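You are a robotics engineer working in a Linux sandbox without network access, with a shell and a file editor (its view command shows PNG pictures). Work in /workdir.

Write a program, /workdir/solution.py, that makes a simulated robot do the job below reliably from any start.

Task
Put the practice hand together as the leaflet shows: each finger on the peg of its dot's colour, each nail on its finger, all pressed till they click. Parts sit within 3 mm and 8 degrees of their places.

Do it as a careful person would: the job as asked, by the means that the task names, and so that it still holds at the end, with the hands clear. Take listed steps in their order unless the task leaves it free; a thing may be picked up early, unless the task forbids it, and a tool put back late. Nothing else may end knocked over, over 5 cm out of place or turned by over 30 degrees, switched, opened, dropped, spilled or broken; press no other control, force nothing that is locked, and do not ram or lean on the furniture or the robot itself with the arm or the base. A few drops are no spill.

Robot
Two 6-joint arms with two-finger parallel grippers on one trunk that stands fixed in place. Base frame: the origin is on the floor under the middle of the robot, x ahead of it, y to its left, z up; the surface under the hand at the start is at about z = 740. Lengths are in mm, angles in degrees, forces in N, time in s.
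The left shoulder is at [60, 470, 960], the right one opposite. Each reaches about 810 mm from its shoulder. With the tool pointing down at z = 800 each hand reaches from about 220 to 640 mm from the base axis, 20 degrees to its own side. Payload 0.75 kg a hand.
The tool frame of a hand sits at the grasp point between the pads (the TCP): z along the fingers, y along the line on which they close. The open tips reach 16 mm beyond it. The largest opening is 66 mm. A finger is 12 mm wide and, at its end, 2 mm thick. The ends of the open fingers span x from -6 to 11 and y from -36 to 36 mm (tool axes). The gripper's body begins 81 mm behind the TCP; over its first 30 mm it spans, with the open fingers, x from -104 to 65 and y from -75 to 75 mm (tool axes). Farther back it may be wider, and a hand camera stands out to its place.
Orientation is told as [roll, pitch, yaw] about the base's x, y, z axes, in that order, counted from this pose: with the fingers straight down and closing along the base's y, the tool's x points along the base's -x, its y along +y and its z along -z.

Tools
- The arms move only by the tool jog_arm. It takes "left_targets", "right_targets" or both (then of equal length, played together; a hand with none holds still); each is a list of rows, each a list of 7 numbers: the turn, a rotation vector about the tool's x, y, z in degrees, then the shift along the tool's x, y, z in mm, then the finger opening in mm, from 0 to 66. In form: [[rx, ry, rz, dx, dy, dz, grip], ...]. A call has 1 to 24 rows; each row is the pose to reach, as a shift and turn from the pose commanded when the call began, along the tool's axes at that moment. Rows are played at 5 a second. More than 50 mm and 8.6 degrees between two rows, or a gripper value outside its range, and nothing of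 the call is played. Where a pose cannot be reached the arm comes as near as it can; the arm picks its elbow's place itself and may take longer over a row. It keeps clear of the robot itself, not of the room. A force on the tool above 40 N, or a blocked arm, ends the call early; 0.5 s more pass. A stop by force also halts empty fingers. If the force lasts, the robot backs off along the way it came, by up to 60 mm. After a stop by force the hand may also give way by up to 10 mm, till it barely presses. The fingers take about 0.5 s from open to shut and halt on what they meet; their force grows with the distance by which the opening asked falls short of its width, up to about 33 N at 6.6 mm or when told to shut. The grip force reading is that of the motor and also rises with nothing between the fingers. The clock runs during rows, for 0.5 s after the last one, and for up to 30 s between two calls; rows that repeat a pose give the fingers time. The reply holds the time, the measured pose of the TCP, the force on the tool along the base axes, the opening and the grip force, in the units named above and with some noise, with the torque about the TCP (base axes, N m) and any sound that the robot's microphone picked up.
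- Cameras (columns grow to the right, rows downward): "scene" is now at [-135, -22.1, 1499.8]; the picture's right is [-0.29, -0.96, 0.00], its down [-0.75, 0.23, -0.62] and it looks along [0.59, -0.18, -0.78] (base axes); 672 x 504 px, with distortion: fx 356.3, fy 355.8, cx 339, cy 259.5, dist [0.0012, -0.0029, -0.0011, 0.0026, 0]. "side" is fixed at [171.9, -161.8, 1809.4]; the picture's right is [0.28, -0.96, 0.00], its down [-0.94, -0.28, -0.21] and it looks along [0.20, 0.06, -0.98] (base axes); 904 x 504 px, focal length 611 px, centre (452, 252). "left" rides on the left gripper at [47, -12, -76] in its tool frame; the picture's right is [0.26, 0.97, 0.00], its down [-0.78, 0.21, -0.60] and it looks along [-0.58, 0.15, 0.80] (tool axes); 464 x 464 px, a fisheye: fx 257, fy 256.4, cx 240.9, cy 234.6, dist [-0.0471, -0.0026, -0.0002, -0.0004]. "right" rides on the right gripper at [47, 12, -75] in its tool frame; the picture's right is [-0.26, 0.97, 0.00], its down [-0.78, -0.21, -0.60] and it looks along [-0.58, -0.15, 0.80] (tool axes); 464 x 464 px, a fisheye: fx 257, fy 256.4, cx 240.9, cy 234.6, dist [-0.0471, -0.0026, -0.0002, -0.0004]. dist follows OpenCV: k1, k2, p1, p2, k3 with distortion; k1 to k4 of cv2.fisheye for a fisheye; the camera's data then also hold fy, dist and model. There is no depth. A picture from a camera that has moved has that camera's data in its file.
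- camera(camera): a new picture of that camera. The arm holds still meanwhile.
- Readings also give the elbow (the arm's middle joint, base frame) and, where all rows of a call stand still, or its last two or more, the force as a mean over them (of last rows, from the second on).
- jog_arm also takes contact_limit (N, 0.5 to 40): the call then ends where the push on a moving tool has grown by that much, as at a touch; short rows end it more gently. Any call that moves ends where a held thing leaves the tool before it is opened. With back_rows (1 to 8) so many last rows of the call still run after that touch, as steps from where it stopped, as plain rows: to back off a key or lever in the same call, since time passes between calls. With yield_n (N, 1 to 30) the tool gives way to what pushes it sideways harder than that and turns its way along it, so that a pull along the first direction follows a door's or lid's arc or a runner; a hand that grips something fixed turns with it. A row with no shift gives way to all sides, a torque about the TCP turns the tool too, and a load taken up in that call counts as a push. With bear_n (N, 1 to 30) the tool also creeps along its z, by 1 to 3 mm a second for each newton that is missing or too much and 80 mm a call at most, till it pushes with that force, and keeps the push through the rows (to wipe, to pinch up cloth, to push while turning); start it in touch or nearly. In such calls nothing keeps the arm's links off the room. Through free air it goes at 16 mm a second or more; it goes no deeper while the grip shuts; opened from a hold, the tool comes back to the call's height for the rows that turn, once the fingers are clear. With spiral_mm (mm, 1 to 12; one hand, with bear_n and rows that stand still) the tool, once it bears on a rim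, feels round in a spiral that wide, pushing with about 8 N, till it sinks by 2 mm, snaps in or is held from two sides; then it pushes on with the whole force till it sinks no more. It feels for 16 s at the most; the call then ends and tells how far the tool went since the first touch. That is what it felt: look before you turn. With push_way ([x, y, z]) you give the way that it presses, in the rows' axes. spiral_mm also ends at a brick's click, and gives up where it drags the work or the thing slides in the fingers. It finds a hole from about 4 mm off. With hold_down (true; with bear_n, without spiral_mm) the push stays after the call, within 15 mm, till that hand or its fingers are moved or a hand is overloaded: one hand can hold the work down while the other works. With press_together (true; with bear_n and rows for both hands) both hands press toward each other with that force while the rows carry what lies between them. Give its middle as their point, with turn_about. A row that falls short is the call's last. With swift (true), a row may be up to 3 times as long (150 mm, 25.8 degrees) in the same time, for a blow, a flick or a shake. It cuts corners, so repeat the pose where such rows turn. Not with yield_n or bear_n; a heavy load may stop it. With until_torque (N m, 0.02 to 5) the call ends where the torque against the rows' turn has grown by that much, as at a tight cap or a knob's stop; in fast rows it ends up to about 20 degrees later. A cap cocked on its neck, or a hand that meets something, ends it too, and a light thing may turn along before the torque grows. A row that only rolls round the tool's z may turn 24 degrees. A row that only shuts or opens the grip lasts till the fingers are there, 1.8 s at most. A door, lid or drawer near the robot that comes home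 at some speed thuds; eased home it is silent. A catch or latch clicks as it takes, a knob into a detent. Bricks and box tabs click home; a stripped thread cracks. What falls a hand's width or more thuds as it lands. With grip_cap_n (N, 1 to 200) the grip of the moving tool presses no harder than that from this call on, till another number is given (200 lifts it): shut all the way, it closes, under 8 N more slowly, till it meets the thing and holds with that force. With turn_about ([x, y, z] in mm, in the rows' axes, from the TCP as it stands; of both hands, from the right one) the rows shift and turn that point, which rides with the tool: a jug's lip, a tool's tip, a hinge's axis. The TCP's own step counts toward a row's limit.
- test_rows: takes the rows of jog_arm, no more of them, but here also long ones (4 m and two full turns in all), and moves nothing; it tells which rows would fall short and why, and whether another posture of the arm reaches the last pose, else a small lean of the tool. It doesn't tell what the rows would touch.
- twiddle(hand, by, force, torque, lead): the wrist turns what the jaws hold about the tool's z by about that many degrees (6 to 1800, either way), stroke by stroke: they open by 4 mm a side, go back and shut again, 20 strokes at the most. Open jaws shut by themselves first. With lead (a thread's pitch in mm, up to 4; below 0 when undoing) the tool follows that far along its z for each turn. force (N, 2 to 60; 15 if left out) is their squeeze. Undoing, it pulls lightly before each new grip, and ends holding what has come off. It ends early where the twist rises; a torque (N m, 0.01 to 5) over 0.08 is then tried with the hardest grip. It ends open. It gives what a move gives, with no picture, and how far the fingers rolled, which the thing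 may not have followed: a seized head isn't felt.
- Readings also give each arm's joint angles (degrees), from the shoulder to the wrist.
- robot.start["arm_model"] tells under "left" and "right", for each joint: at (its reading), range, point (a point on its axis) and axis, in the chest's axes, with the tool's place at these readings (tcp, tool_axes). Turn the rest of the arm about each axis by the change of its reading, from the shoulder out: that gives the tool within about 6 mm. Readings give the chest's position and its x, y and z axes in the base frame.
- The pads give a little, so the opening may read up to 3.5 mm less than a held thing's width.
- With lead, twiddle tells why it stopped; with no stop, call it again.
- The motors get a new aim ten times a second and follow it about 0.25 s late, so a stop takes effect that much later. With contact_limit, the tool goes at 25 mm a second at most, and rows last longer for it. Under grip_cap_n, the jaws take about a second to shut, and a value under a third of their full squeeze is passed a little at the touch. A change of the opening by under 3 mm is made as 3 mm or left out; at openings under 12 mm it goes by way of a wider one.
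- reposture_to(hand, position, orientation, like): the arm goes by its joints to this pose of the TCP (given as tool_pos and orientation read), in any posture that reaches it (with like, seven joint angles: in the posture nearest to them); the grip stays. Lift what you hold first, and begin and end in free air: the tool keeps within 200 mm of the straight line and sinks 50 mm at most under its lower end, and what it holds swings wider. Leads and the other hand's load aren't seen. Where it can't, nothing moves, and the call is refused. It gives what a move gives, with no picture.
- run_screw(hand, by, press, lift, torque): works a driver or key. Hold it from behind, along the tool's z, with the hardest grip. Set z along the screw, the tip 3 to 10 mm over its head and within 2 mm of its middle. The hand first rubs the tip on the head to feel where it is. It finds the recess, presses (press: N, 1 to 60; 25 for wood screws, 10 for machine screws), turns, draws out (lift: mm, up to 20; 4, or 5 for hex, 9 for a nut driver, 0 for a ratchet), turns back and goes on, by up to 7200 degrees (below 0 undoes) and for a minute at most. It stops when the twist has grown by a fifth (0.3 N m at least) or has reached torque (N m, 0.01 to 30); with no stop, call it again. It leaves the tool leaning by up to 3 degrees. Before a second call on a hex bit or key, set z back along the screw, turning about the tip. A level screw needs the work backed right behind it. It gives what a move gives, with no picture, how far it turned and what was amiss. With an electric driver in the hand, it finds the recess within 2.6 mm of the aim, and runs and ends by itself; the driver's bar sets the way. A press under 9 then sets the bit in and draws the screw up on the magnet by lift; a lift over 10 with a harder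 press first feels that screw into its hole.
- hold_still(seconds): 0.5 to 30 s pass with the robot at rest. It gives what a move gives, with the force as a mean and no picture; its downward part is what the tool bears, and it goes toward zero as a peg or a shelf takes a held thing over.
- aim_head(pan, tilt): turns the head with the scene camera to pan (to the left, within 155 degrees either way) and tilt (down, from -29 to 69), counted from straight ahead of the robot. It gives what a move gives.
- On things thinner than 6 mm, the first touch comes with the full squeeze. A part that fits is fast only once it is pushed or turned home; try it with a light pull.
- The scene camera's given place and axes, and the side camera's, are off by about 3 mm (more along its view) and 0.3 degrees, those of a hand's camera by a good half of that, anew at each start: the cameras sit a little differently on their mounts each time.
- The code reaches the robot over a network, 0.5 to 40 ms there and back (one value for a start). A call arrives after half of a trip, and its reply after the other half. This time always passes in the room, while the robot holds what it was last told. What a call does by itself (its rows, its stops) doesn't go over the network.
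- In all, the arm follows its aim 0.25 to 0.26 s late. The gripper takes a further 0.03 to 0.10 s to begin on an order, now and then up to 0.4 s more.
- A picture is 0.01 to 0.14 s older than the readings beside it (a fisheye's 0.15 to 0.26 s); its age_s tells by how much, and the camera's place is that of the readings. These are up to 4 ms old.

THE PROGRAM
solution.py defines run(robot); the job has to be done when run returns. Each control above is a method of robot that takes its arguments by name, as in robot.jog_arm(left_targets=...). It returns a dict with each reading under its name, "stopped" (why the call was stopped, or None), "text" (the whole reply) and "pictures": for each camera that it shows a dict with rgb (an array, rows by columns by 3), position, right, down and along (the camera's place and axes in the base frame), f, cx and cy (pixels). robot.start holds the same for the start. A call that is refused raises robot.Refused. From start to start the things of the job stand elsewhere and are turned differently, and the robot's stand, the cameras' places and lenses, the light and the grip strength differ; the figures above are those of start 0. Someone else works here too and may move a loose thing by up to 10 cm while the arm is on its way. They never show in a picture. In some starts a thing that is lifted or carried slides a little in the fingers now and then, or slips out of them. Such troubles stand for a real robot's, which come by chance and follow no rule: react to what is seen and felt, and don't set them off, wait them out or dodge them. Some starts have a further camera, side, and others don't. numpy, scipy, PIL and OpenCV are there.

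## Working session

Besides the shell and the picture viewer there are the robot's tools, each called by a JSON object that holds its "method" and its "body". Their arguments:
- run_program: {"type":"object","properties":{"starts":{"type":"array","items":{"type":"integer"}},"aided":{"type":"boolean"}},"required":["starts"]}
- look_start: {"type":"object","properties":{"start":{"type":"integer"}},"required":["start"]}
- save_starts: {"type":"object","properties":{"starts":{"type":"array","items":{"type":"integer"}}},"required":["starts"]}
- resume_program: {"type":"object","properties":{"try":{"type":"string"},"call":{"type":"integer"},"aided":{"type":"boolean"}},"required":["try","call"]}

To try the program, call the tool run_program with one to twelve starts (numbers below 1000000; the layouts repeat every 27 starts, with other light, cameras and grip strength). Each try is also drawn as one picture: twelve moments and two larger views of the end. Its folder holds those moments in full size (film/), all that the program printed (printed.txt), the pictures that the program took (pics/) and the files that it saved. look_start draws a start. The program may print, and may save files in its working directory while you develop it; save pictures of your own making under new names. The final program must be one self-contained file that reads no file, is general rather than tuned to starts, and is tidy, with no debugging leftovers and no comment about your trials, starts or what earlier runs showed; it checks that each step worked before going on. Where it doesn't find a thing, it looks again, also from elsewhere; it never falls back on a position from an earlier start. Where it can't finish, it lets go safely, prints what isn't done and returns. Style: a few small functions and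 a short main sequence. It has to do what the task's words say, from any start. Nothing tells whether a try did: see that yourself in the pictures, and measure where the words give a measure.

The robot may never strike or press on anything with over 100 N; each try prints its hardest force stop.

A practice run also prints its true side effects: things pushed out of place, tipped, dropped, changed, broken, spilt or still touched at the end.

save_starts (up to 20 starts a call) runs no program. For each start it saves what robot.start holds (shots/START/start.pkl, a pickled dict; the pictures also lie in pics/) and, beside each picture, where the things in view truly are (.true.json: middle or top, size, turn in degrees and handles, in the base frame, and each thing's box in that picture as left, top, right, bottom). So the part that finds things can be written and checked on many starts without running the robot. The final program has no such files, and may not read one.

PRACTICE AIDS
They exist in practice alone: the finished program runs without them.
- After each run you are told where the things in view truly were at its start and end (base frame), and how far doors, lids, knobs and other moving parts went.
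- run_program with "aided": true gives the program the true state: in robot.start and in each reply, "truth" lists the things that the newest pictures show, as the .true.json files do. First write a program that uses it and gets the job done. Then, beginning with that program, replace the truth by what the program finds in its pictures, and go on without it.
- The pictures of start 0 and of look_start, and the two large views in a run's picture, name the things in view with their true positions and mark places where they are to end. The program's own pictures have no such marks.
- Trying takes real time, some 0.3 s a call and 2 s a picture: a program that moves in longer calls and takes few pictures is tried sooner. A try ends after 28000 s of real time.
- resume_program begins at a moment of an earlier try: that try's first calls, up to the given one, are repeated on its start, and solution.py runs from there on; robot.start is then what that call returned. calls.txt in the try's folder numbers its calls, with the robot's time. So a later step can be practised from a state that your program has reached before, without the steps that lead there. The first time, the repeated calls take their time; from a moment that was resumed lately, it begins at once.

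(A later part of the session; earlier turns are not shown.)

```bash
cd /workdir && cat a_geo.py b_see.py
```

```text
"""Put the practice hand together: five fingers on their pegs, then five nails.

Poses are 4 x 4 matrices, lengths mm, angles degrees. Things are found by
fitting their outlines to the hand cameras' pictures.
"""
import collections
import contextlib
import functools
import itertools

import cv2
import numpy as np
from numpy.linalg import inv, norm
from scipy.optimize import least_squares
from scipy.spatial.transform import Rotation

TABLE = 740.0
PLATE = 14.0
PAD_X, TIP_Z = 3.3, 16.3
UP, DOWN = np.array([0, 0, 1.0]), np.diag([-1.0, 1.0, -1.0, 1.0])


class Trouble(Exception):
    """A step did not work."""


class Slip(Trouble):
    def __init__(self, where):
        super().__init__("it slipped out of the jaws")
        self.where = where


# ---------------------------------------------------------------- geometry

def twist(x=0, y=0, z=0, rx=0, ry=0, rz=0):
    pose = np.eye(4)
    pose[:3, :3] = cv2.Rodrigues(np.radians([rx, ry, rz]))[0]
    pose[:3, 3] = x, y, z
    return pose


def untwist(pose):
    return np.r_[pose[:3, 3], Rotation.from_matrix(pose[:3, :3]).as_rotvec(degrees=True)]


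def place(pose, points):
    """Points carried by a pose, or by each of a stack of poses."""
    origin = pose[:3, 3] if pose.ndim == 2 else pose[:, None, :3, 3]
    return np.asarray(points, float) @ pose[..., :3, :3].swapaxes(-1, -2) + origin


def frame(axes, origin):
    pose = np.eye(4)
    u, _, v = np.linalg.svd(np.array(axes, float).T)
    pose[:3, :3], pose[:3, 3] = u @ v, origin
    return pose


def level(pose):
    return twist(*pose[:3, 3], rz=heading(pose))


def unit(v):
    return v / np.maximum(norm(v, axis=-1, keepdims=True), 1e-12)


def heading(pose):
    return np.degrees(np.arctan2(pose[1, 0], pose[0, 0]))


def tilt(pose):
    return np.degrees(np.arccos(np.clip(pose[2, 2], -1, 1)))


def bank(pose):
    return np.degrees(np.arctan2(pose[2, 1], pose[2, 2]))


def wrap(angle):
    return (angle + 180) % 360 - 180


def first(row):
    return row[0]


# ------------------------------------------------------------------ shapes

GREY, SKIN = np.ones(3) / 3, np.array([1, 0, -1.0])

# each of red, green and blue over their mean
COLOURS = {"white": (1.03, 1, .97), "yellow": (1.55, 1.22, .22), "green": (.62, 1.53, .85), "blue": (.5, .85, 1.65),
           "orange": (1.85, .82, .33), "pink": (1.36, .72, .91), "red": (1.93, .47, .59), "teal": (.33, 1.3, 1.36),
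           "purple": (1, .6, 1.4), "skin": (1.3, .95, .74), "shade": (1.51, .92, .57)}
# length, half widths (root, nail bed, tip), seat on the plate (x, y, turn), peg colour, dot colour, its contrast
FINGERS = {
    "thumb": (63.0, (10.37, 9.46, 9.08), (31.0, 54.85, -58.4), GREY, "white", (-.7, 0, 1)),
    "index": (76.8, (9.07, 8.16, 7.67), (-16.33, 24.3, -20.2), (.5, .5, -1), "yellow", (0, .7, -1)),
    "middle": (88.7, (9.11, 8.22, 7.69), (-21.18, 1.7, -3.8), (-.7, 1, -.3), "green", (-1, .6, 0)),
    "ring": (81.9, (8.84, 8.0, 7.47), (-19.42, -21.4, 11.9), (-1, 0, 1), "blue", (-1, 0, .7)),
    "little": (66.8, (7.94, 7.25, 6.57), (-11.57, -43.05, 28.1), (1, -.4, -.6), "orange", (.7, -.6, -.6)),
}
# its finger, half width, contrast
NAILS = {
    "white": ("middle", 8.0, (-1, .8, 2)),
    "pink": ("index", 8.0, (.4, -1.4, 1)),
    "red": ("thumb", 9.27, (1, -.7, -.5)),
    "teal": ("little", 6.76, (-1, .5, .5)),
    "purple": ("ring", 7.56, (.2, -1.3, 1.1)),
}
ROOT_TO_PEG, TIP_TO_SLOT, BED, TAB = 14.45, 12.1, 11.57, 6.3
DOT, NAIL_TOP = (-10.6, 0, 17.0), (-6, 0, 4)


class Piece:
    """A convex body, or a flat mark that faces one way.

    Its edge is sought where `colour` falls off; it hides pieces of no higher layer.
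    """

    def __init__(self, corners, colour=None, layer=1.0, face=(0, 0, 0)):
        self.corners = np.vstack(corners).astype(float)
        self.colour = None if colour is None else np.array(colour, np.float32)
        self.layer, self.face = layer, np.array(face)

    def moved(self, pose, lift=0):
        return Piece([place(pose, self.corners)], self.colour, self.layer + lift, pose[:3, :3] @ self.face)

    def shows_to(self, eye):
        return not self.face.any() or unit(eye - self.corners[0]) @ self.face > .25


def at_height(outline, z):
    return np.c_[outline, np.full(len(outline), z)]


def across(x, section):
    return np.c_[np.zeros(len(section)) + x, section]


def oblong(a, b, z, radius=0):
    t = np.linspace(0, np.pi / 2, 6 if radius else 1)
    corner = np.c_[a - radius + radius * np.cos(t), b - radius + radius * np.sin(t)]
    return at_height(np.vstack([corner * s for s in itertools.product((1, -1), repeat=2)]), z)


def oval(a, b, power=2):
    t = np.arange(32) * np.pi / 16
    circle = np.c_[np.cos(t), np.sin(t)]
    return np.sign(circle) * np.abs(circle) ** (2 / power) * (a, b)


def seat_on_base(name):
    if name in NAILS:
        return seat_on_base(NAILS[name][0]) @ seat_on_finger(name)
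    x, y, turn = FINGERS[name][2]
    return twist(x, y, .9, rz=turn)


def seat_on_finger(name):
    return twist(TIP_TO_SLOT - FINGERS[NAILS[name][0]][0] - .45, 0, BED + .2)


def base_shape():
    """Origin: the middle of the plate's top; x towards the wrist."""
    palm = []
    for x, y, z, a, b, skew, bow in [
            (-19.2, -6.5, 7.8, 39.1, 5.1, 1.1, 9.8), (-9.8, -8.7, 8.0, 42.1, 13.5, 2.5, 2.6),
            (-7.8, -8.9, 8.1, 42.4, 17.2, 2.6, 3.6), (16.0, -8.2, 8.9, 44.7, 19.7, -1.0, -2.1),
            (40.4, -8.1, 10.1, 43.8, 21.1, 0.0, -4.9), (67.1, -6.7, 12.0, 39.5, 21.2, -1.5, -2.5),
            (91.1, -4.1, 14.1, 28.1, 20.4, 1.0, -0.3)]:
        u, v = oval(1, b, 3.36).T
        palm.append(np.c_[x - skew * u + bow * u * u, y + a * u, np.maximum(z + v, 0)])
    wrist = oval(29.0, 19.2, 2.62) + (-4.2, 17.5)
    stump = [place(twist(x, y, z, rz=turn), across(0, oval(a, b, 3.53))) for x, y, z, a, b, turn in
             [(32.9, 53.5, 8.8, 10.5, 8.3, -58), (52.7, 19.3, 13.8, 21.9, 11.2, -46.3)]]
    pegs = [Piece([oblong(10.43, 2.42, -.9), oblong(10.43, 2.42, 7)], FINGERS[name][3])
            .moved(seat_on_base(name) @ twist(-ROOT_TO_PEG)) for name in FINGERS]
    return moved([Piece([oblong(125, 125, 0, 17.8), oblong(125, 125, -12, 17.8)], -GREY, 0),
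                  Piece(palm, SKIN), Piece(stump, SKIN), Piece([across(75, wrist), across(116, wrist)], SKIN),
                  Piece([across(116, wrist * 1.04), across(124, wrist * 1.04)])], np.diag([.991] * 3 + [1])) + pegs


def finger_shape(name):
    """Origin: under the root; the tip lies towards -x."""
    length, (root, bed, tip), *_, dot = FINGERS[name]
    t = np.linspace(-np.pi / 2, np.pi / 2, 13)

    def ring(x, a, height, inset=0):
        return across(x, oval(a - inset, height / 2 - inset, 3.36) + (0, height / 2))

    def plan(k, z):
        end = np.c_[-length + tip * (.954 - (k - .046) * np.cos(t)), tip * k * np.sin(t)]
        return at_height(np.vstack([end, [(22 - length, bed * k), (22 - length, -bed * k)]]), z)

    return [Piece([ring(0, root, 17.68, 1.2), ring(-1.5, root, 17.68), ring(19.5 - length, bed, 15.1)], SKIN),
            Piece([plan(.6, 0), plan(.9, 1.5), plan(1, 5), plan(1, BED - 1.44), plan(.915, BED)], SKIN),
            Piece([at_height(oval(4.07, 4.07), 0) + DOT], dot, 1.5, UP),
            Piece([oblong(3.62, 1.73, BED) + (TIP_TO_SLOT - length, 0, 0)], -GREY, 1.5, UP),
            Piece([oblong(11, 3.05, 0) - (15.3, 0, 0)], -GREY, 1.5, -UP)]


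def nail_shape(name):
    """Origin: on the underside at the tab; x towards the finger's root."""
    _, half, colour = NAILS[name]
    shell = []
    for x, w, h in [(-19.2, .145, 2.19), (-18.4, .352, 3.35), (-16.1, .627, 4.19), (-11.6, .889, 4.17),
                    (-5.7, .997, 4.07), (.35, 1, 3.95), (5.35, .888, 3.48), (7.3, .676, 3.23), (8.1, .455, 1.96)]:
        shell += [across(x, oval(w * half, h - 1.54, 1.86)[:17] + (0, 1.54)), [(x, w * half, 0), (x, -w * half, 0)]]
    return [Piece(shell, colour)]


def jaw_shape(width, colour=None):
    """Both jaws, in the tool frame."""
    jaw = np.array([(-1.8, 0, 16.3), (8.4, .1, 16.3), (0, 2, 16.3), (8, 2.6, 16.3), (16.7, 10.3, -19),
                    (17.8, 23.8, -32.8), (-26.9, 7.1, -52.6), (1.4, 50.6, -60.7), (29.2, 23.1, -48.9),
                    (16.3, 44.6, -49.3), (-12.4, 8.4, -76.9), (1.6, 30.7, -77.1), (16.1, 38.4, -64.5),
                    (15.9, 10.4, -33.1)]) + (0, width / 2, 0)
    return [Piece([part * (1, side, 1)], colour, 9) for side in (1, -1) for part in (jaw[:8], jaw[6:])]


@functools.lru_cache(99)
def gripper_points(opening):
    """Points all over the outside of the gripper and the wrist, in the tool frame."""
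    jaws = [piece.corners for piece in jaw_shape(opening)[::2]]
    edges = [np.vstack(jaw[:4, None] + share * (jaw[4:] - jaw[:4, None])) for jaw in jaws for share in (.08, .17, .3, .6)]
    corners = np.array([(-104, 0), (-104, 45), (-40, 75), (40, 75), (65, 45), (65, 0)])
    body = np.vstack([*np.linspace(corners[:-1], corners[1:], 5, endpoint=False), corners[-1:]])
    half = np.vstack([at_height(body, -81), at_height(corners, -150), [(60, 24, -63)]])
    return np.vstack([*jaws, *edges, half, half * (1, -1, 1), at_height(oval(50, 50)[::4], -220)])


def moved(shape, pose, lift=0):
    return [piece.moved(pose, lift) for piece in shape]


def corners_of(shape):
    return np.vstack([piece.corners for piece in shape])


def loose_shape(name):
    """A part off its seat; a nail then shows its tab."""
    if name in FINGERS:
        return SHAPES[name]
    tab = [oblong(3.5, 1.6, 0), oblong(3.5, 1.6, -TAB)]
    shell = moved(SHAPES[name], np.diag([1.013] * 3 + [1]))
    return shell + [Piece(tab, GREY), Piece(tab, -shell[0].colour, 1.5, -UP)]


def lying(name, roll=0, pitch=0):
    """A part's pose over the middle of the spot that it lies on."""
    pose, corners = twist(ry=pitch) @ twist(rx=roll), corners_of(SHAPES[name])
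    middle = place(pose, (corners.min(0) + corners.max(0)) / 2)
    return twist(*-middle[:2], -place(pose, corners_of(loose_shape(name)))[:, 2].min()) @ pose


def rests(name):
    """The ways that a part can come to lie; it can be fitted from the first."""
    if name in FINGERS:
        return [lying(name, roll) for roll in (0, 45, -45, 90, -90)] + [lying(name, 180, -4)]
    lean = np.degrees(np.arctan2(TAB, NAILS[name][1] - 1.6))
    return [lying(name, *way) for way in ((0, -22), (lean, -6), (-lean, -6), (90, 0), (-90, 0), (180, 0))]


def holder_shape(rack):
    """The strip with its posts and the nails that are on them. Origin: on the middle post."""
    shape = [Piece([oblong(23.7, 104.6, -18.8)], GREY, 0), Piece([oblong(3, 110, -19) - (24, 0, 0)], None, 0)]
    for name, post in zip(rack, POSTS):
        top = nail_shape(name) if name else [Piece([oblong(3.6, 1.7, 0)], -GREY)]
        shape += moved([Piece([oblong(6, 4, -19), oblong(6, 4, 0)], None, .5)] + top, post)
    return shape


BASE = base_shape()
SHAPES = {**{name: finger_shape(name) for name in FINGERS}, **{name: nail_shape(name) for name in NAILS}}
SEATS = {name: seat_on_base(name) for name in SHAPES}
POSTS = [twist(y=y) for y in range(-80, 81, 40)]


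# ------------------------------------------------------------------ seeing

def rim(points):
    """The points of a convex body that make up its outline, in order."""
    rays = unit(points)
    axis = unit(rays.mean(0))
    for _ in range(20):
        widest = rays[(rays @ axis).argmin()]
        if widest @ axis > .1:
            break
        axis = unit(axis + .2 * widest)
    side = unit(np.cross(axis, (.3, .5, .1)))
    flat = points @ np.array([side, np.cross(axis, side)]).T / np.maximum(points @ axis, 1e-3)[:, None]
    return points[cv2.convexHull(flat.astype(np.float32), returnPoints=False)[:, 0]]


def cone(outline):
    """Inward normals of the planes through the camera and an outline's sides."""
    normals = unit(np.cross(outline, np.roll(outline, -1, 0)))
    return normals * np.sign((normals @ outline.mean(0)).sum())


class View:
    """A picture, the pose of its camera, and what is known to stand in its way."""

    def __init__(self, picture):
        self.pose = frame([picture[k] for k in ("right", "down", "along")], picture["position"])
        self.focal = np.array([picture["f"], picture.get("fy", picture["f"])])
        self.centre = np.array([picture["cx"], picture["cy"]])
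        self.dist = np.array(picture.get("dist", np.zeros(5)), float)
        self.fisheye = picture.get("model") == "fisheye"
        self.hiding = []
        image = picture["rgb"].astype(np.float32)
        image *= 135 / max(30, np.percentile(image[::4, ::4].mean(2), 88))
        some = image[::4, ::4].reshape(-1, 3)
        light = some.mean(1)
        grey = some[(light > 45) & (light < 220) & (np.ptp(some, axis=1) < .25 * light)]
        self.image = image / np.median(grey / grey.mean(1, keepdims=True), 0) if len(grey) > 50 else image

    def project(self, points):
        """Pixels of points given in the camera's frame."""
        k = self.dist
        if self.fisheye:
            r = norm(points[..., :2], axis=-1, keepdims=True) + 1e-12
            t = np.arctan2(r, points[..., 2:])
            flat = points[..., :2] / r * t * np.polyval([*k[3::-1], 1], t * t)
        else:
            flat = points[..., :2] / points[..., 2:]
            r = (flat * flat).sum(-1, keepdims=True)
            flat = flat * (np.polyval([k[4], k[1], k[0], 1], r) + 2 * flat @ k[[3, 2], None]) + r * k[[3, 2]]
        return flat * self.focal + self.centre

    def pixels(self, points):
        return self.project(place(inv(self.pose), points))

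    def look_up(self, pixels, image=None):
        image = self.image if image is None else image
        return cv2.remap(image, pixels.astype(np.float32), None, cv2.INTER_LINEAR)

    def colours(self, point):
        """How far the colour at a point is from each of those that are known."""
        rgb = np.median(self.look_up(self.pixels(point + at_height(oval(1.5, 1.5), 0))[None])[0], 0) + 1
        return {name: norm(rgb / rgb.mean() - colour) for name, colour in COLOURS.items()}

    def covers(self, shape, points, margin=0):
        """Which of these points lie within a shape's outline."""
        camera, covered = inv(self.pose), np.zeros(len(points), bool)
        for piece in moved(shape, camera):
            covered |= (place(camera, points) @ cone(rim(piece.corners)).T).min(1) > -margin
        return covered

    def shows(self, colour, point):
        """Whether a point is in plain view and has this colour."""
        distances = self.colours(point)
        return not self.covers(self.hiding, [point])[0] and min(distances, key=distances.get) == colour

    def in_sight(self, points, pixels):
        size = self.image.shape[1::-1]
        ahead = unit(points)[..., 2] > (.5 if self.fisheye else .1)
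        return ahead & (pixels > 4).all(-1) & (pixels < np.subtract(size, 5)).all(-1)

    def outline(self, shape, pose, gap=3.0):
        """Unhidden points on a shape's outline: own coordinates, pixels, outward normals, colours."""
        camera, eye = inv(self.pose), place(inv(pose), self.pose[:3, 3])
        shape = [piece for piece in shape if piece.shows_to(eye)]
        pieces = moved(shape, camera @ pose) + moved(self.hiding, camera)
        rims = [rim(piece.corners) for piece in pieces]
        cones = [cone(corners) for corners in rims]
        found = [(np.zeros((0, 3)), np.zeros((0, 2)), np.zeros((0, 2)), np.zeros((0, 3)))]
        for k, piece in enumerate(shape):
            if piece.colour is None:
                continue
            a, b = rims[k], np.roll(rims[k], -1, 0)
            arcs = np.arccos(np.clip((unit(a) * unit(b)).sum(1), -1, 1))
            ends = np.cumsum(arcs)
            count = max(8, int(ends[-1] * self.focal[0] / gap))
            along = (np.arange(count) + .5) * ends[-1] / count
            side = np.searchsorted(ends, along)
            left = ends[side] - along
            near_a = np.sin(left) / norm(a[side], axis=1)
            near_b = np.sin(arcs[side] - left) / norm(b[side], axis=1)
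            points = a[side] + (near_b / (near_a + near_b))[:, None] * (b - a)[side]
            rays, inward = unit(points), cones[k][side]
            pixels = self.project(points)
            normals = unit(self.project(rays + 1e-3 * np.cross(inward, rays)) - pixels)[:, ::-1] * (1, -1)
            normals *= np.sign(((self.project(rays - 1e-3 * inward) - pixels) * normals).sum(1))[:, None]
            seen = self.in_sight(points, pixels)
            for m, other in enumerate(pieces):
                if m != k and other.layer >= piece.layer:
                    seen &= (rays @ cones[m].T).min(1) < -(4 if other.layer > 8 else 2) / self.focal[0]
            found.append((place(inv(camera @ pose), points[seen]), pixels[seen], normals[seen],
                          np.tile(piece.colour, (seen.sum(), 1))))
        return [np.vstack(column) for column in zip(*found)]

    def edges(self, pixels, normals, colours, reach):
        """How far out along each normal the nearest clear edge lies, and whether there is one."""
        steps = np.arange(-reach - 1, reach + 1.01, .5)
        line = pixels[:, None] + steps[:, None] * normals[:, None]
        sideways = normals[:, None, ::-1] * (-1, 1)
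        value = (sum(self.look_up(line + k * sideways) for k in (-1, 0, 1)) * colours[:, None]).sum(2) / 3
        fall, steps = (value[:, :-4] + value[:, 1:-3] - value[:, 3:-1] - value[:, 4:]) / 3, steps[2:-2]
        rows = np.arange(len(fall))
        best = np.clip((fall * np.exp(-.5 * (steps / reach) ** 2)).argmax(1), 1, len(steps) - 2)
        for _ in range(2):
            best = np.clip(best + fall[rows[:, None], best[:, None] + (-1, 0, 1)].argmax(1) - 1, 1, len(steps) - 2)
        before, peak, after = (fall[rows, best + k] for k in (-1, 0, 1))
        finer = np.clip(.5 * (before - after) / np.minimum(before - 2 * peak + after, -1e-6), -1, 1)
        return steps[best] + .5 * finer, (peak >= np.maximum(before, after)) & (peak > 5)

    def fit(self, shape, guess, doubt, reaches=(6, 4, 3, 2, 2)):
        """The pose that lays a shape's outline on the picture, and the share of the outline that agrees."""
        pose, camera, firmness = guess, inv(self.pose), np.diag(1 / np.square(doubt))
        nudges = [twist(*row) for row in np.eye(6) * .01]
        for reach in reaches:
            points, pixels, normals, colours = self.outline(shape, pose)
            if len(points) < 12:
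                return guess, 0.0
            offsets, clear = self.edges(pixels, normals, colours, reach)

            def misses(trial):
                return (((self.project(place(camera @ trial, points)) - pixels) * normals).sum(1) - offsets)[clear]

            for round_ in range(4):
                miss = misses(pose)
                slope = np.array([misses(pose @ nudge) - miss for nudge in nudges]) / .01
                weighted = slope / (1 + (miss / max(.4, reach / (3 + 2 * round_))) ** 2)
                pull = weighted @ miss + firmness @ untwist(inv(guess) @ pose)
                pose = pose @ twist(*-np.linalg.solve(weighted @ slope.T + firmness, pull))
        return pose, (np.abs(misses(pose)) < 1).sum() / len(points)

    def agreement(self, shape, pose):
        """For each point of a shape's outline, how closely it lies on an edge."""
        _, pixels, normals, colours = self.outline(shape, pose, 1.5)
        if len(pixels) < 24:
            return np.zeros(1)
        offsets, clear = self.edges(pixels, normals, colours, 2)
        return np.exp(-(offsets / .45) ** 2) * clear

    def search(self, shape, guess, span, turns=(0,), step=1.5):
        """The best of a grid of level poses round a guess."""
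        grid = np.arange(-span, span + .1, step)
        shifts = at_height(np.array(list(itertools.product(grid, grid))), 0)
        soft = cv2.GaussianBlur(self.image, (0, 0), 1.5)
        middle = corners_of(shape).mean(0)
        best = (-np.inf, guess)
        for turn in turns:
            pose = guess @ twist(*middle, rz=turn) @ twist(*-middle)
            points, _, normals, colours = self.outline(shape, pose, 7)
            if len(points):
                pixels = self.pixels(place(pose, points + shifts[:, None]))
                fall = self.look_up(pixels - 2.5 * normals, soft) - self.look_up(pixels + 2.5 * normals, soft)
                score = np.clip((fall * colours).sum(2), -10, 25).sum(1) / (len(points) + 10)
                if score.max() > best[0]:
                    best = score.max(), pose @ twist(*shifts[score.argmax()])
        return best[1]
```

```bash
cd /workdir && cat d_find.py e_bench.py f_look.py
```

```text
# ----------------------------------------------------------------- finding

STEP = 2.0
GRID = np.stack(np.meshgrid(np.arange(120, 860, STEP), np.arange(-900, 480, STEP), indexing="ij"), -1)


def cells(points):
    index = np.rint((points[..., :2] - GRID[0, 0]) / STEP).astype(int).clip(0, np.subtract(GRID.shape[:2], 1))
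    return index[..., 0], index[..., 1]


def relief(shape):
    """The height of a shape's top, all over the table."""
    heights = np.full(GRID.shape[:2], TABLE, np.float32)
    for z, k in sorted((z, k) for k, piece in enumerate(shape) for z in np.unique(piece.corners[:, 2].round())):
        upper = shape[k].corners[shape[k].corners[:, 2] > z - 2.5]
        cv2.fillConvexPoly(heights, cv2.convexHull(np.column_stack(cells(upper)[::-1]).astype(np.int32)), max(z, TABLE))
    return heights


def grown(heights, margin):
    return cv2.dilate(heights, cv2.getStructuringElement(cv2.MORPH_ELLIPSE, (2 * round(margin / STEP) + 1,) * 2))


def clearance(heights, points):
    """How far some points stay above a relief; there is no room at the platform that the robot stands on."""
    at_platform = (points[..., 0] < 190) & (np.abs(points[..., 2] - 807) < 45)
    return np.where(at_platform, -99, points[..., 2] - heights[cells(points)]).min(-1)


def seen_at(name):
    """The height at which a loose part is sought."""
    return 9 if name in FINGERS else 4


def flatten(view, heights):
    """A picture laid out on the grid."""
    points = place(inv(view.pose), np.dstack([GRID, heights]))
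    pixels = view.project(points)
    return view.look_up(pixels) * view.in_sight(points, pixels)[..., None]


def coloured_like(name, flat):
    """Where a flat picture has a part's colour."""
    (red, green, blue), light = flat.transpose(2, 0, 1), flat.mean(2)
    if name in FINGERS:
        return (red - blue > .22 * light + 6) & (green > blue)
    distances = {other: norm(flat / (light[..., None] + 1) - colour, axis=2) for other, colour in COLOURS.items()}
    nearest = distances[name] <= np.min(list(distances.values()), 0)
    if name == "white":
        return nearest & (light > 1.15 * cv2.medianBlur(light.clip(0, 255).astype(np.uint8), 25).clip(90))
    return nearest & (light > 20)


def oblongs(mask, length, width, share):
    """The places where a mask fills a share of an oblong of this size, the clearest first."""
    square = at_height(np.array(list(itertools.product(np.arange(-30, 31) * STEP, repeat=2))), 0)
    scores = []
    for turn in range(0, 180, 6):
        out = (np.abs(place(twist(rz=-turn), square)[:, :2]) - (length / 2, width / 2)).max(1).reshape(61, 61)
        inner, ring = out < 0, (out > 2) & (out < 8)
        scores.append(cv2.filter2D(mask.astype(np.float32), -1, inner / inner.sum() - ring / ring.sum()))
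    best, found = np.max(scores, 0), []
    for i, j in sorted(np.argwhere((best == grown(best, 10)) & (best > share)), key=lambda cell: -best[tuple(cell)]):
        spot = twist(*GRID[i, j], rz=6 * np.argmax([score[i, j] for score in scores]))
        if not any((np.abs((inv(other) @ spot)[:2, 3]) < (length * .6, width * .7)).all() for other in found):
            found.append(spot)
    return found


def rectangle(light, depth, width):
    """Where a map best steps up into a rectangle on all four sides: the step, and the pose."""
    best = (-np.inf, None)
    a, b = round(depth / STEP / 2), round(width / STEP / 2)
    for turn in range(-60, 61, 3):
        warp = cv2.getRotationMatrix2D(np.array(light.shape[::-1]) / 2, -turn, 1) + [[0, 0, 0], [0, 0, 150]]
        turned = cv2.warpAffine(light, warp, (light.shape[1], light.shape[0] + 300), borderMode=cv2.BORDER_REPLICATE)
        bands = (cv2.blur(turned, (2 * b - 5, 3)), a, 0), (cv2.blur(turned, (3, 2 * a - 5)), b, 1)
        steps = np.min([np.roll(band, side * (half - 3), axis) - np.roll(band, side * (half + 3), axis)
                        for band, half, axis in bands for side in (1, -1)], 0)
        _, step, _, cell = cv2.minMaxLoc(steps)
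        if step > best[0]:
            cell = cv2.invertAffineTransform(warp) @ (*cell, 1)
            best = step, twist(*GRID[0, 0] + cell[::-1] * STEP, TABLE, rz=turn)
    return best


def leaflet_foot(light):
    """The middle of the standing leaflet's front edge; x points behind it."""
    mask = cv2.morphologyEx(((light > 1.3) & (GRID[..., 0] > 450)).astype(np.uint8), cv2.MORPH_CLOSE, np.ones((3, 3)))
    for border in sorted(cv2.findContours(mask, cv2.RETR_EXTERNAL, cv2.CHAIN_APPROX_NONE)[0], key=cv2.contourArea)[::-1]:
        patch = GRID[border[:, 0, 1], border[:, 0, 0]]
        left, right = (patch[(patch @ (-1.5, side)).argmax()] for side in (1, -1))
        if 350 < norm(left - right) < 480:
            return twist(*(left + right) / 2, TABLE, rz=np.degrees(np.arctan2(*(left - right) * (-1, 1))))
    return None


# --------------------------------------------------------------- the bench

CRUISE = TABLE + 85


class Bench:
    """The two arms, and what is known of the things on the table."""

    def __init__(self, robot):
        self.link = Link(robot)
        self.right, self.left = Arm(self.link, "right"), Arm(self.link, "left")
        self.base = self.holder = self.rack = self.leaflet = self.overview = None
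        self.loose, self.last_seen, self.mounted = [], {}, {}
        self.attempt, self.random = 0, np.random.default_rng(0)
        for arm in (self.right, self.left):
            view = arm.look()
            view.hiding = []
            tool, share = view.fit(jaw_shape(arm.width, -GREY), arm.pose, (2, 2, 2, .1, .1, .1), (14, 10, 6, 3, 2))
            if share > .5:
                arm.mount = inv(tool) @ view.pose

    def chance(self):
        """A little noise for choices, so that one that has failed is not made again and again."""
        return self.random.uniform(0, .4 * self.attempt)

    def survey(self):
        """Find everything roughly with the head's camera, the arms out of its way."""
        self.park(self.left)
        self.park(self.right)
        for pan, tilt in ((-15, 52), (-30, 46), (0, 58), (-22, 54)):
            self.link.call("aim_head", pan=pan, tilt=tilt)
            view = self.link.picture("scene")
            flat = flatten(view, relief([]) + 9)
            flat /= np.median(flat[60:240, 200:550].mean(2))
            self.leaflet = leaflet_foot(flat.mean(2))
            flat[(self.depth_behind_leaflet(GRID) > 0) | (GRID[..., 0] < 180)] = 1
            plate = rectangle(-np.clip(flat.mean(2), .4, .9), 250, 250)[1]
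            base, share = view.fit(self.hand(), plate @ twist(z=PLATE), (6, 6, .1, .1, .1, 3), (3, 2, 2))
            flat[grown(relief(moved(BASE, base)), 4) > TABLE] = 1
            contrast, strip = rectangle(np.clip(2 * flat.max(2) - flat.min(2), .6, 1.6), 52, 210)
            if share > .6 and contrast > .12:
                self.base, self.holder, self.overview = level(base), strip @ twist(z=29), view
                self.loose = self.spots_like("ring", view)
                return
        raise Trouble("the hand's base or the nail holder is not to be seen")

    def depth_behind_leaflet(self, points):
        if self.leaflet is None:
            return np.full(points.shape[:-1], -np.inf)
        local = (points[..., :2] - self.leaflet[:2, 3]) @ self.leaflet[:2, :2]
        return np.where(np.abs(local[..., 1]) < 300 + local[..., 0].clip(0), local[..., 0], -np.inf)

    def hand(self):
        """The shape of the base with the parts that are on it by now."""
        return BASE + [piece for name, pose in self.mounted.items()
                       for piece in moved(SHAPES[name], pose, 1 + (name in NAILS))]

    def seat(self, name):
        """Where a part belongs; a nail's place follows its finger, which has some play on its peg."""
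        if name in FINGERS:
            return self.base @ SEATS[name]
        finger = NAILS[name][0]
        return self.base @ self.mounted.get(finger, SEATS[finger]) @ seat_on_finger(name)

    def nail_holder(self, rack):
        return holder_shape([None if name in self.mounted or name in self.last_seen else name for name in rack])

    def standing(self):
        return moved(self.hand(), level(self.base)) + moved(self.nail_holder(self.rack or NAILS), self.holder)

    def room(self, but=(np.inf, np.inf)):
        """The relief of all that is on the table, but for the finger that lies at a given point."""
        fingers = [Piece([place(spot, oblong(47, 12, 19, 8))]) for spot in self.loose if norm(spot[:2, 3] - but) > 22]
        leaflet = TABLE + np.clip(2.75 * (self.depth_behind_leaflet(GRID) + 15), 0, 290)
        return np.maximum(relief(self.standing() + fingers), leaflet)

    def spots_like(self, name, view):
        """Where a picture shows something of a part's colour and size, the clearest first."""
        floor = cv2.medianBlur(relief(self.standing()), 5)
        heights = floor + seen_at(name)
        mask = coloured_like(name, flatten(view, heights)) & (self.depth_behind_leaflet(GRID) < 0)
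        if name in FINGERS:
            mask[mask] = ~view.covers(self.standing()[1:], np.dstack([GRID, heights])[mask], 6)
        spots = oblongs(mask, *np.ptp(corners_of(SHAPES[name]), axis=0)[:2], .25 if name in FINGERS else .12)
        return [twist(z=floor[cells(spot[:2, 3])]) @ spot for spot in spots]

    def aloft(self, arm, pose):
        """A pose near this one where the hand has room to turn, whatever it holds."""
        pose = twist(z=max(0, CRUISE + 90 * (1 + pose[2, 2]) - pose[2, 3])) @ pose
        if pose[2, 3] < 900:
            pose[0, 3] = max(pose[0, 3], 262)
        depth = self.depth_behind_leaflet(pose[:3, 3])
        if depth > -80:
            pose[:3, 3] -= self.leaflet[:3, 0] * (depth + 80)
        return arm.drawn_in(pose)

    def travel(self, arm, goal):
        ends = [(pose, self.aloft(arm, pose)) for pose in (arm.pose, goal)]
        arm.move(goal, last=2, via=[above for pose, above in ends if norm(above - pose) > 3])

    def park(self, arm):
        spot = twist(230, arm.shoulder[1] * 1.55, 1040) @ DOWN
        if norm(arm.pose[:3, 3] - spot[:3, 3]) > 40:
            self.travel(arm, spot)

    def use(self, arm):
        """Get an arm ready for work, the other one out of its way."""
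        self.park(self.left if arm is self.right else self.right)
        if not arm.calibrated:
            self.calibrate(arm)
        return arm

    def lookout(self, arm, target, height=120, swing=0, back=80):
        """A pose in reach from which the hand camera sees a point on the table."""
        spot = target[:2] - twist(rz=swing)[:2, :2] @ unit(target[:2] - arm.shoulder[:2]) * back
        spot = self.aloft(arm, twist(*spot, TABLE + height) @ DOWN)[:3, 3]
        return twist(*spot, rz=np.degrees(np.arctan2(*(target[:2] - spot[:2])[::-1]))) @ DOWN

    def look_at(self, spot, *stance):
        arm = self.use(self.right if norm(spot - self.right.shoulder[:2]) < 680 else self.left)
        arm.grip = 66
        self.travel(arm, self.lookout(arm, spot, *stance))
        return arm.look()

    def calibrate(self, arm):
        """Find the errors of an arm's joint readings by looking at the base from several sides."""
        seen, prior = [], np.r_[np.zeros(6), self.base[:2, 3], heading(self.base)]

        def base_of(x):
            return twist(*x[6:8], TABLE + PLATE, rz=x[8])

        def misfit(x):
            misses = [untwist(inv(base_of(x)) @ arm.forward(q + x[:6]) @ arm.mount @ base) for q, base in seen]
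            return np.r_[(x - prior) / (1, 1, 1, 4, 4, 4, 4, 4, 1), np.ravel(misses / np.repeat([.5, .15], 3))]

        x = prior
        for height, swing, lean in ((130, -25, twist()), (90, 15, twist(rz=15)), (90, -80, twist(rz=-15)),
                                    (90, -25, twist(ry=12))):
            self.travel(arm, arm.drawn_in(self.lookout(arm, self.base[:3, 3], height, swing, 65) @ lean))
            view = arm.look()
            guess = view.search(self.hand(), base_of(x), 12 if seen else 39, (-8, -4, 0, 4, 8), 3)
            found, share = view.fit(self.hand(), guess, (10, 10, 10, 4, 4, 6), (14, 10, 8, 5, 3, 2, 2))
            if share < .65:
                raise Trouble("the base is not where it was")
            seen.append((arm.q, inv(view.pose) @ found))
            best = least_squares(misfit, x, loss="soft_l1")
            x = best.x
            arm.offset = x[:6]
        if np.abs(best.fun[9:]).max() > 8:
            raise Trouble("the views of the base do not agree")
        arm.calibrated, self.base = True, base_of(x)


# ------------------------------------------------------- looking for the parts

SWEEP = [np.array((x, y)) for x in (330, 180, 480, 620) for y in range(280, -760, -130)]


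def middle_of(name, pose):
    return place(pose, corners_of(SHAPES[name]).mean(0))[:2]


def settled(pose):
    """A fitted pose, made level and set on the table or the plate if it is nearly so."""
    floor = TABLE + PLATE * (pose[2, 3] > TABLE + PLATE / 2)
    return level(twist(z=floor - pose[2, 3]) @ pose) if tilt(pose) < 6 and abs(floor - pose[2, 3]) < 4 else pose


def read_dot(bench, view, spot):
    """The name and pose of the finger that lies face up at a spot, or None twice."""
    found = [(45, None, None)]
    for name, turn in itertools.product((name for name in FINGERS if name not in bench.mounted), (0, 180)):
        pose, share = view.fit(SHAPES[name], spot @ twist(rz=turn) @ lying(name), (6, 6, 2, .3, .3, 8), (8, 6, 4, 2, 2))
        if share > .72 and view.shows(FINGERS[name][4], place(pose, DOT)):
            found.append((view.agreement(SHAPES[name], pose).sum(), name, level(pose)))
    return max(found, key=first)[1:]


def weigh(view, name, rest, guess):
    """Fit a part that lies in a given way: how well that agrees with the picture, the way, and the spot."""
    shape = moved(loose_shape(name), rest)
    doubt = (6, 6, 4, 12, 5, 8) if name in FINGERS else (5, 5, 2, 3, 3, 12)
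    spot = view.fit(shape, guess, doubt, (8, 6, 4, 2, 2))[0]
    return (view.agreement(shape, spot) - .3).sum(), rest, spot


def weigh_all(view, name, spot):
    """Fit a part at a spot in all the ways that it can lie; the higher it stands, the nearer it is to the camera."""
    ray = view.pose[:3, 3] - spot[:3, 3]
    heights = [place(rest, corners_of(SHAPES[name]).mean(0))[2] - seen_at(name) for rest in rests(name)]
    return [weigh(view, name, rest, twist(*ray[:2] * height / ray[2]) @ spot @ twist(rz=turn))
            for rest, height in zip(rests(name), heights) for turn in (0, 180)]


def examine(bench, name, fits, swing):
    """Take a second look at a fallen part from another side; its pose, or None if it is not the part."""
    view = bench.look_at(max(fits, key=first)[2][:2, 3], 85, swing + (45 if swing < 30 else -45), 40)
    with contextlib.suppress(Trouble):
        find_hand(bench, view, 8)
    if name in FINGERS:
        view.hiding += bench.standing()[1:]
    found = []
    for before, rest, spot in fits:
        score, _, spot = weigh(view, name, rest, spot)
        on_a_corner = abs(np.sin(np.radians(2 * bank(spot @ rest)))) * (name in FINGERS)
        found.append(((before + score) * (1 - on_a_corner / 4), settled(spot) @ rest))
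    score, pose = max(found, key=first)
    if name in NAILS:
        return pose if score > 20 else None
    return pose if score > 40 and (tilt(pose) > 25 or view.shows(FINGERS[name][4], place(pose, DOT))) else None


def likely_spots(bench, name):
    """Where to look for a part first: where it was last, then at what the head's camera saw."""
    spots = [spot[:2, 3] for spot in bench.spots_like(name, bench.overview)[:8]]
    if name in bench.last_seen:
        last = bench.last_seen[name]
        spots = sorted(spots, key=lambda spot: norm(spot - last))
        return spots if spots and norm(spots[0] - last) < 40 else [last] + spots
    return sorted(spots, key=lambda spot: any(norm(spot - other) < 25 for other in bench.last_seen.values()))


def scan(bench, name, targets, swing):
    """Look at some spots from close by till a part is found, however it lies; its pose, or None."""
    done = []
    while targets and len(done) < 50:
        target, *targets = targets
        if any(norm(target - spot) < 15 for spot in done) or bench.depth_behind_leaflet(target) > 20:
            continue
        done.append(target)
        view = bench.look_at(target, 120, swing)
        if name in FINGERS:
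            view.hiding += bench.standing()[1:]
        for spot in sorted(bench.spots_like(name, view), key=lambda spot: norm(spot[:2, 3] - target))[:8]:
            away = norm(spot[:2, 3] - target)
            if away > 170:
                break
            found, pose = read_dot(bench, view, spot) if name in FINGERS else (None, None)
            if found is None:
                fits = weigh_all(view, name, spot)
                if max(fits, key=first)[0] < (8 if name in FINGERS else 5):
                    continue
                if away > 35:
                    targets.insert(len(targets) * (name in FINGERS), spot[:2, 3])
                else:
                    found, pose = name, examine(bench, name, fits, swing)
            if pose is not None:
                bench.last_seen[found] = middle_of(found, pose)
                done.append(bench.last_seen[found])
                if found == name:
                    return pose
    return None


def locate(bench, name):
    """Find a loose part: at the likely spots, there again from other sides, then all over the table."""
    spots = likely_spots(bench, name)
    for targets, swing in ((spots, 0), (spots[:2], 65), (spots[:2], -65), (SWEEP, 0)):
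        pose = scan(bench, name, targets, swing + (0, -25, 25)[bench.attempt % 3])
        if pose is not None:
            return pose
    raise Trouble("it is not to be seen")


def refit(view, name, pose, span):
    """Correct a loose part's pose from a close view; it keeps its attitude unless another fits much better."""
    attitude = inv(level(pose)) @ pose
    shape = moved(loose_shape(name), attitude)
    kept, share = view.fit(shape, view.search(shape, level(pose), span, (-4, 0, 4)), (5, 5, 2, .3, .3, 5))
    tilted, tilted_share = view.fit(shape, kept, (5, 5, 8, 4, 8, 5), (10, 6, 4, 3, 2, 2))
    if max(share, tilted_share) < (.55 if name in FINGERS else .45):
        raise Trouble("it is not where it was")
    return (tilted if name in FINGERS and tilted_share > share + .15 else level(kept)) @ attitude


def find_holder(bench, view, span=0):
    """Correct the holder's pose from a close view, and learn the order of the nails on it."""
    holder, rack = bench.holder, bench.rack
    if span:
        holder = view.search(holder_shape(())[:1], holder, span, (-4, 0, 4), 2)
    if rack is None:
        seen = [view.colours(place(holder @ post, NAIL_TOP)) for post in POSTS]
        mismatch, rack = min((sum(colours[name] for colours, name in zip(seen, rack)), rack)
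                             for rack in itertools.permutations(NAILS))
        if mismatch > 1.1:
            raise Trouble("the nails do not show on the holder")
    shape = bench.nail_holder(rack)
    holder, share = view.fit(shape, view.search(shape, holder, 4, (-2, 0, 2), 1), (5, 5, 4 if span else 1, .3, .3, 3))
    if share < .6:
        raise Trouble("the nail holder is not where it was")
    bench.holder, bench.rack = level(holder), rack


def find_hand(bench, view, span=0):
    """Correct the base's pose from a close view."""
    hand, base = bench.hand(), bench.base
    if span:
        base = view.fit(hand, view.search(hand, base, span, (-3, 0, 3), 2), (5, 5, 4, .3, .3, 3), (8, 6, 4, 3))[0]
    base, share = view.fit(hand, level(base), (2, 2, 2, .2, .2, .6))
    if share < .6:
        raise Trouble("the base is not where it was")
    bench.base = base


def find_play(bench, view, finger):
    """Note how far a finger is turned on its peg."""
    peg = twist(-ROOT_TO_PEG)
    pose, share = view.fit(moved(SHAPES[finger], inv(peg)), bench.base @ bench.mounted[finger] @ peg,
                           (.3, .3, .1, .1, .1, 1.5), (6, 4, 3, 2))
    if share > .55:
        slot = place(inv(bench.seat(finger) @ peg) @ pose, (ROOT_TO_PEG + TIP_TO_SLOT - FINGERS[finger][0], 0, 0))
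        bench.mounted[finger] = SEATS[finger] @ peg @ twist(rz=np.degrees(slot[1] / slot[0])) @ inv(peg)
```

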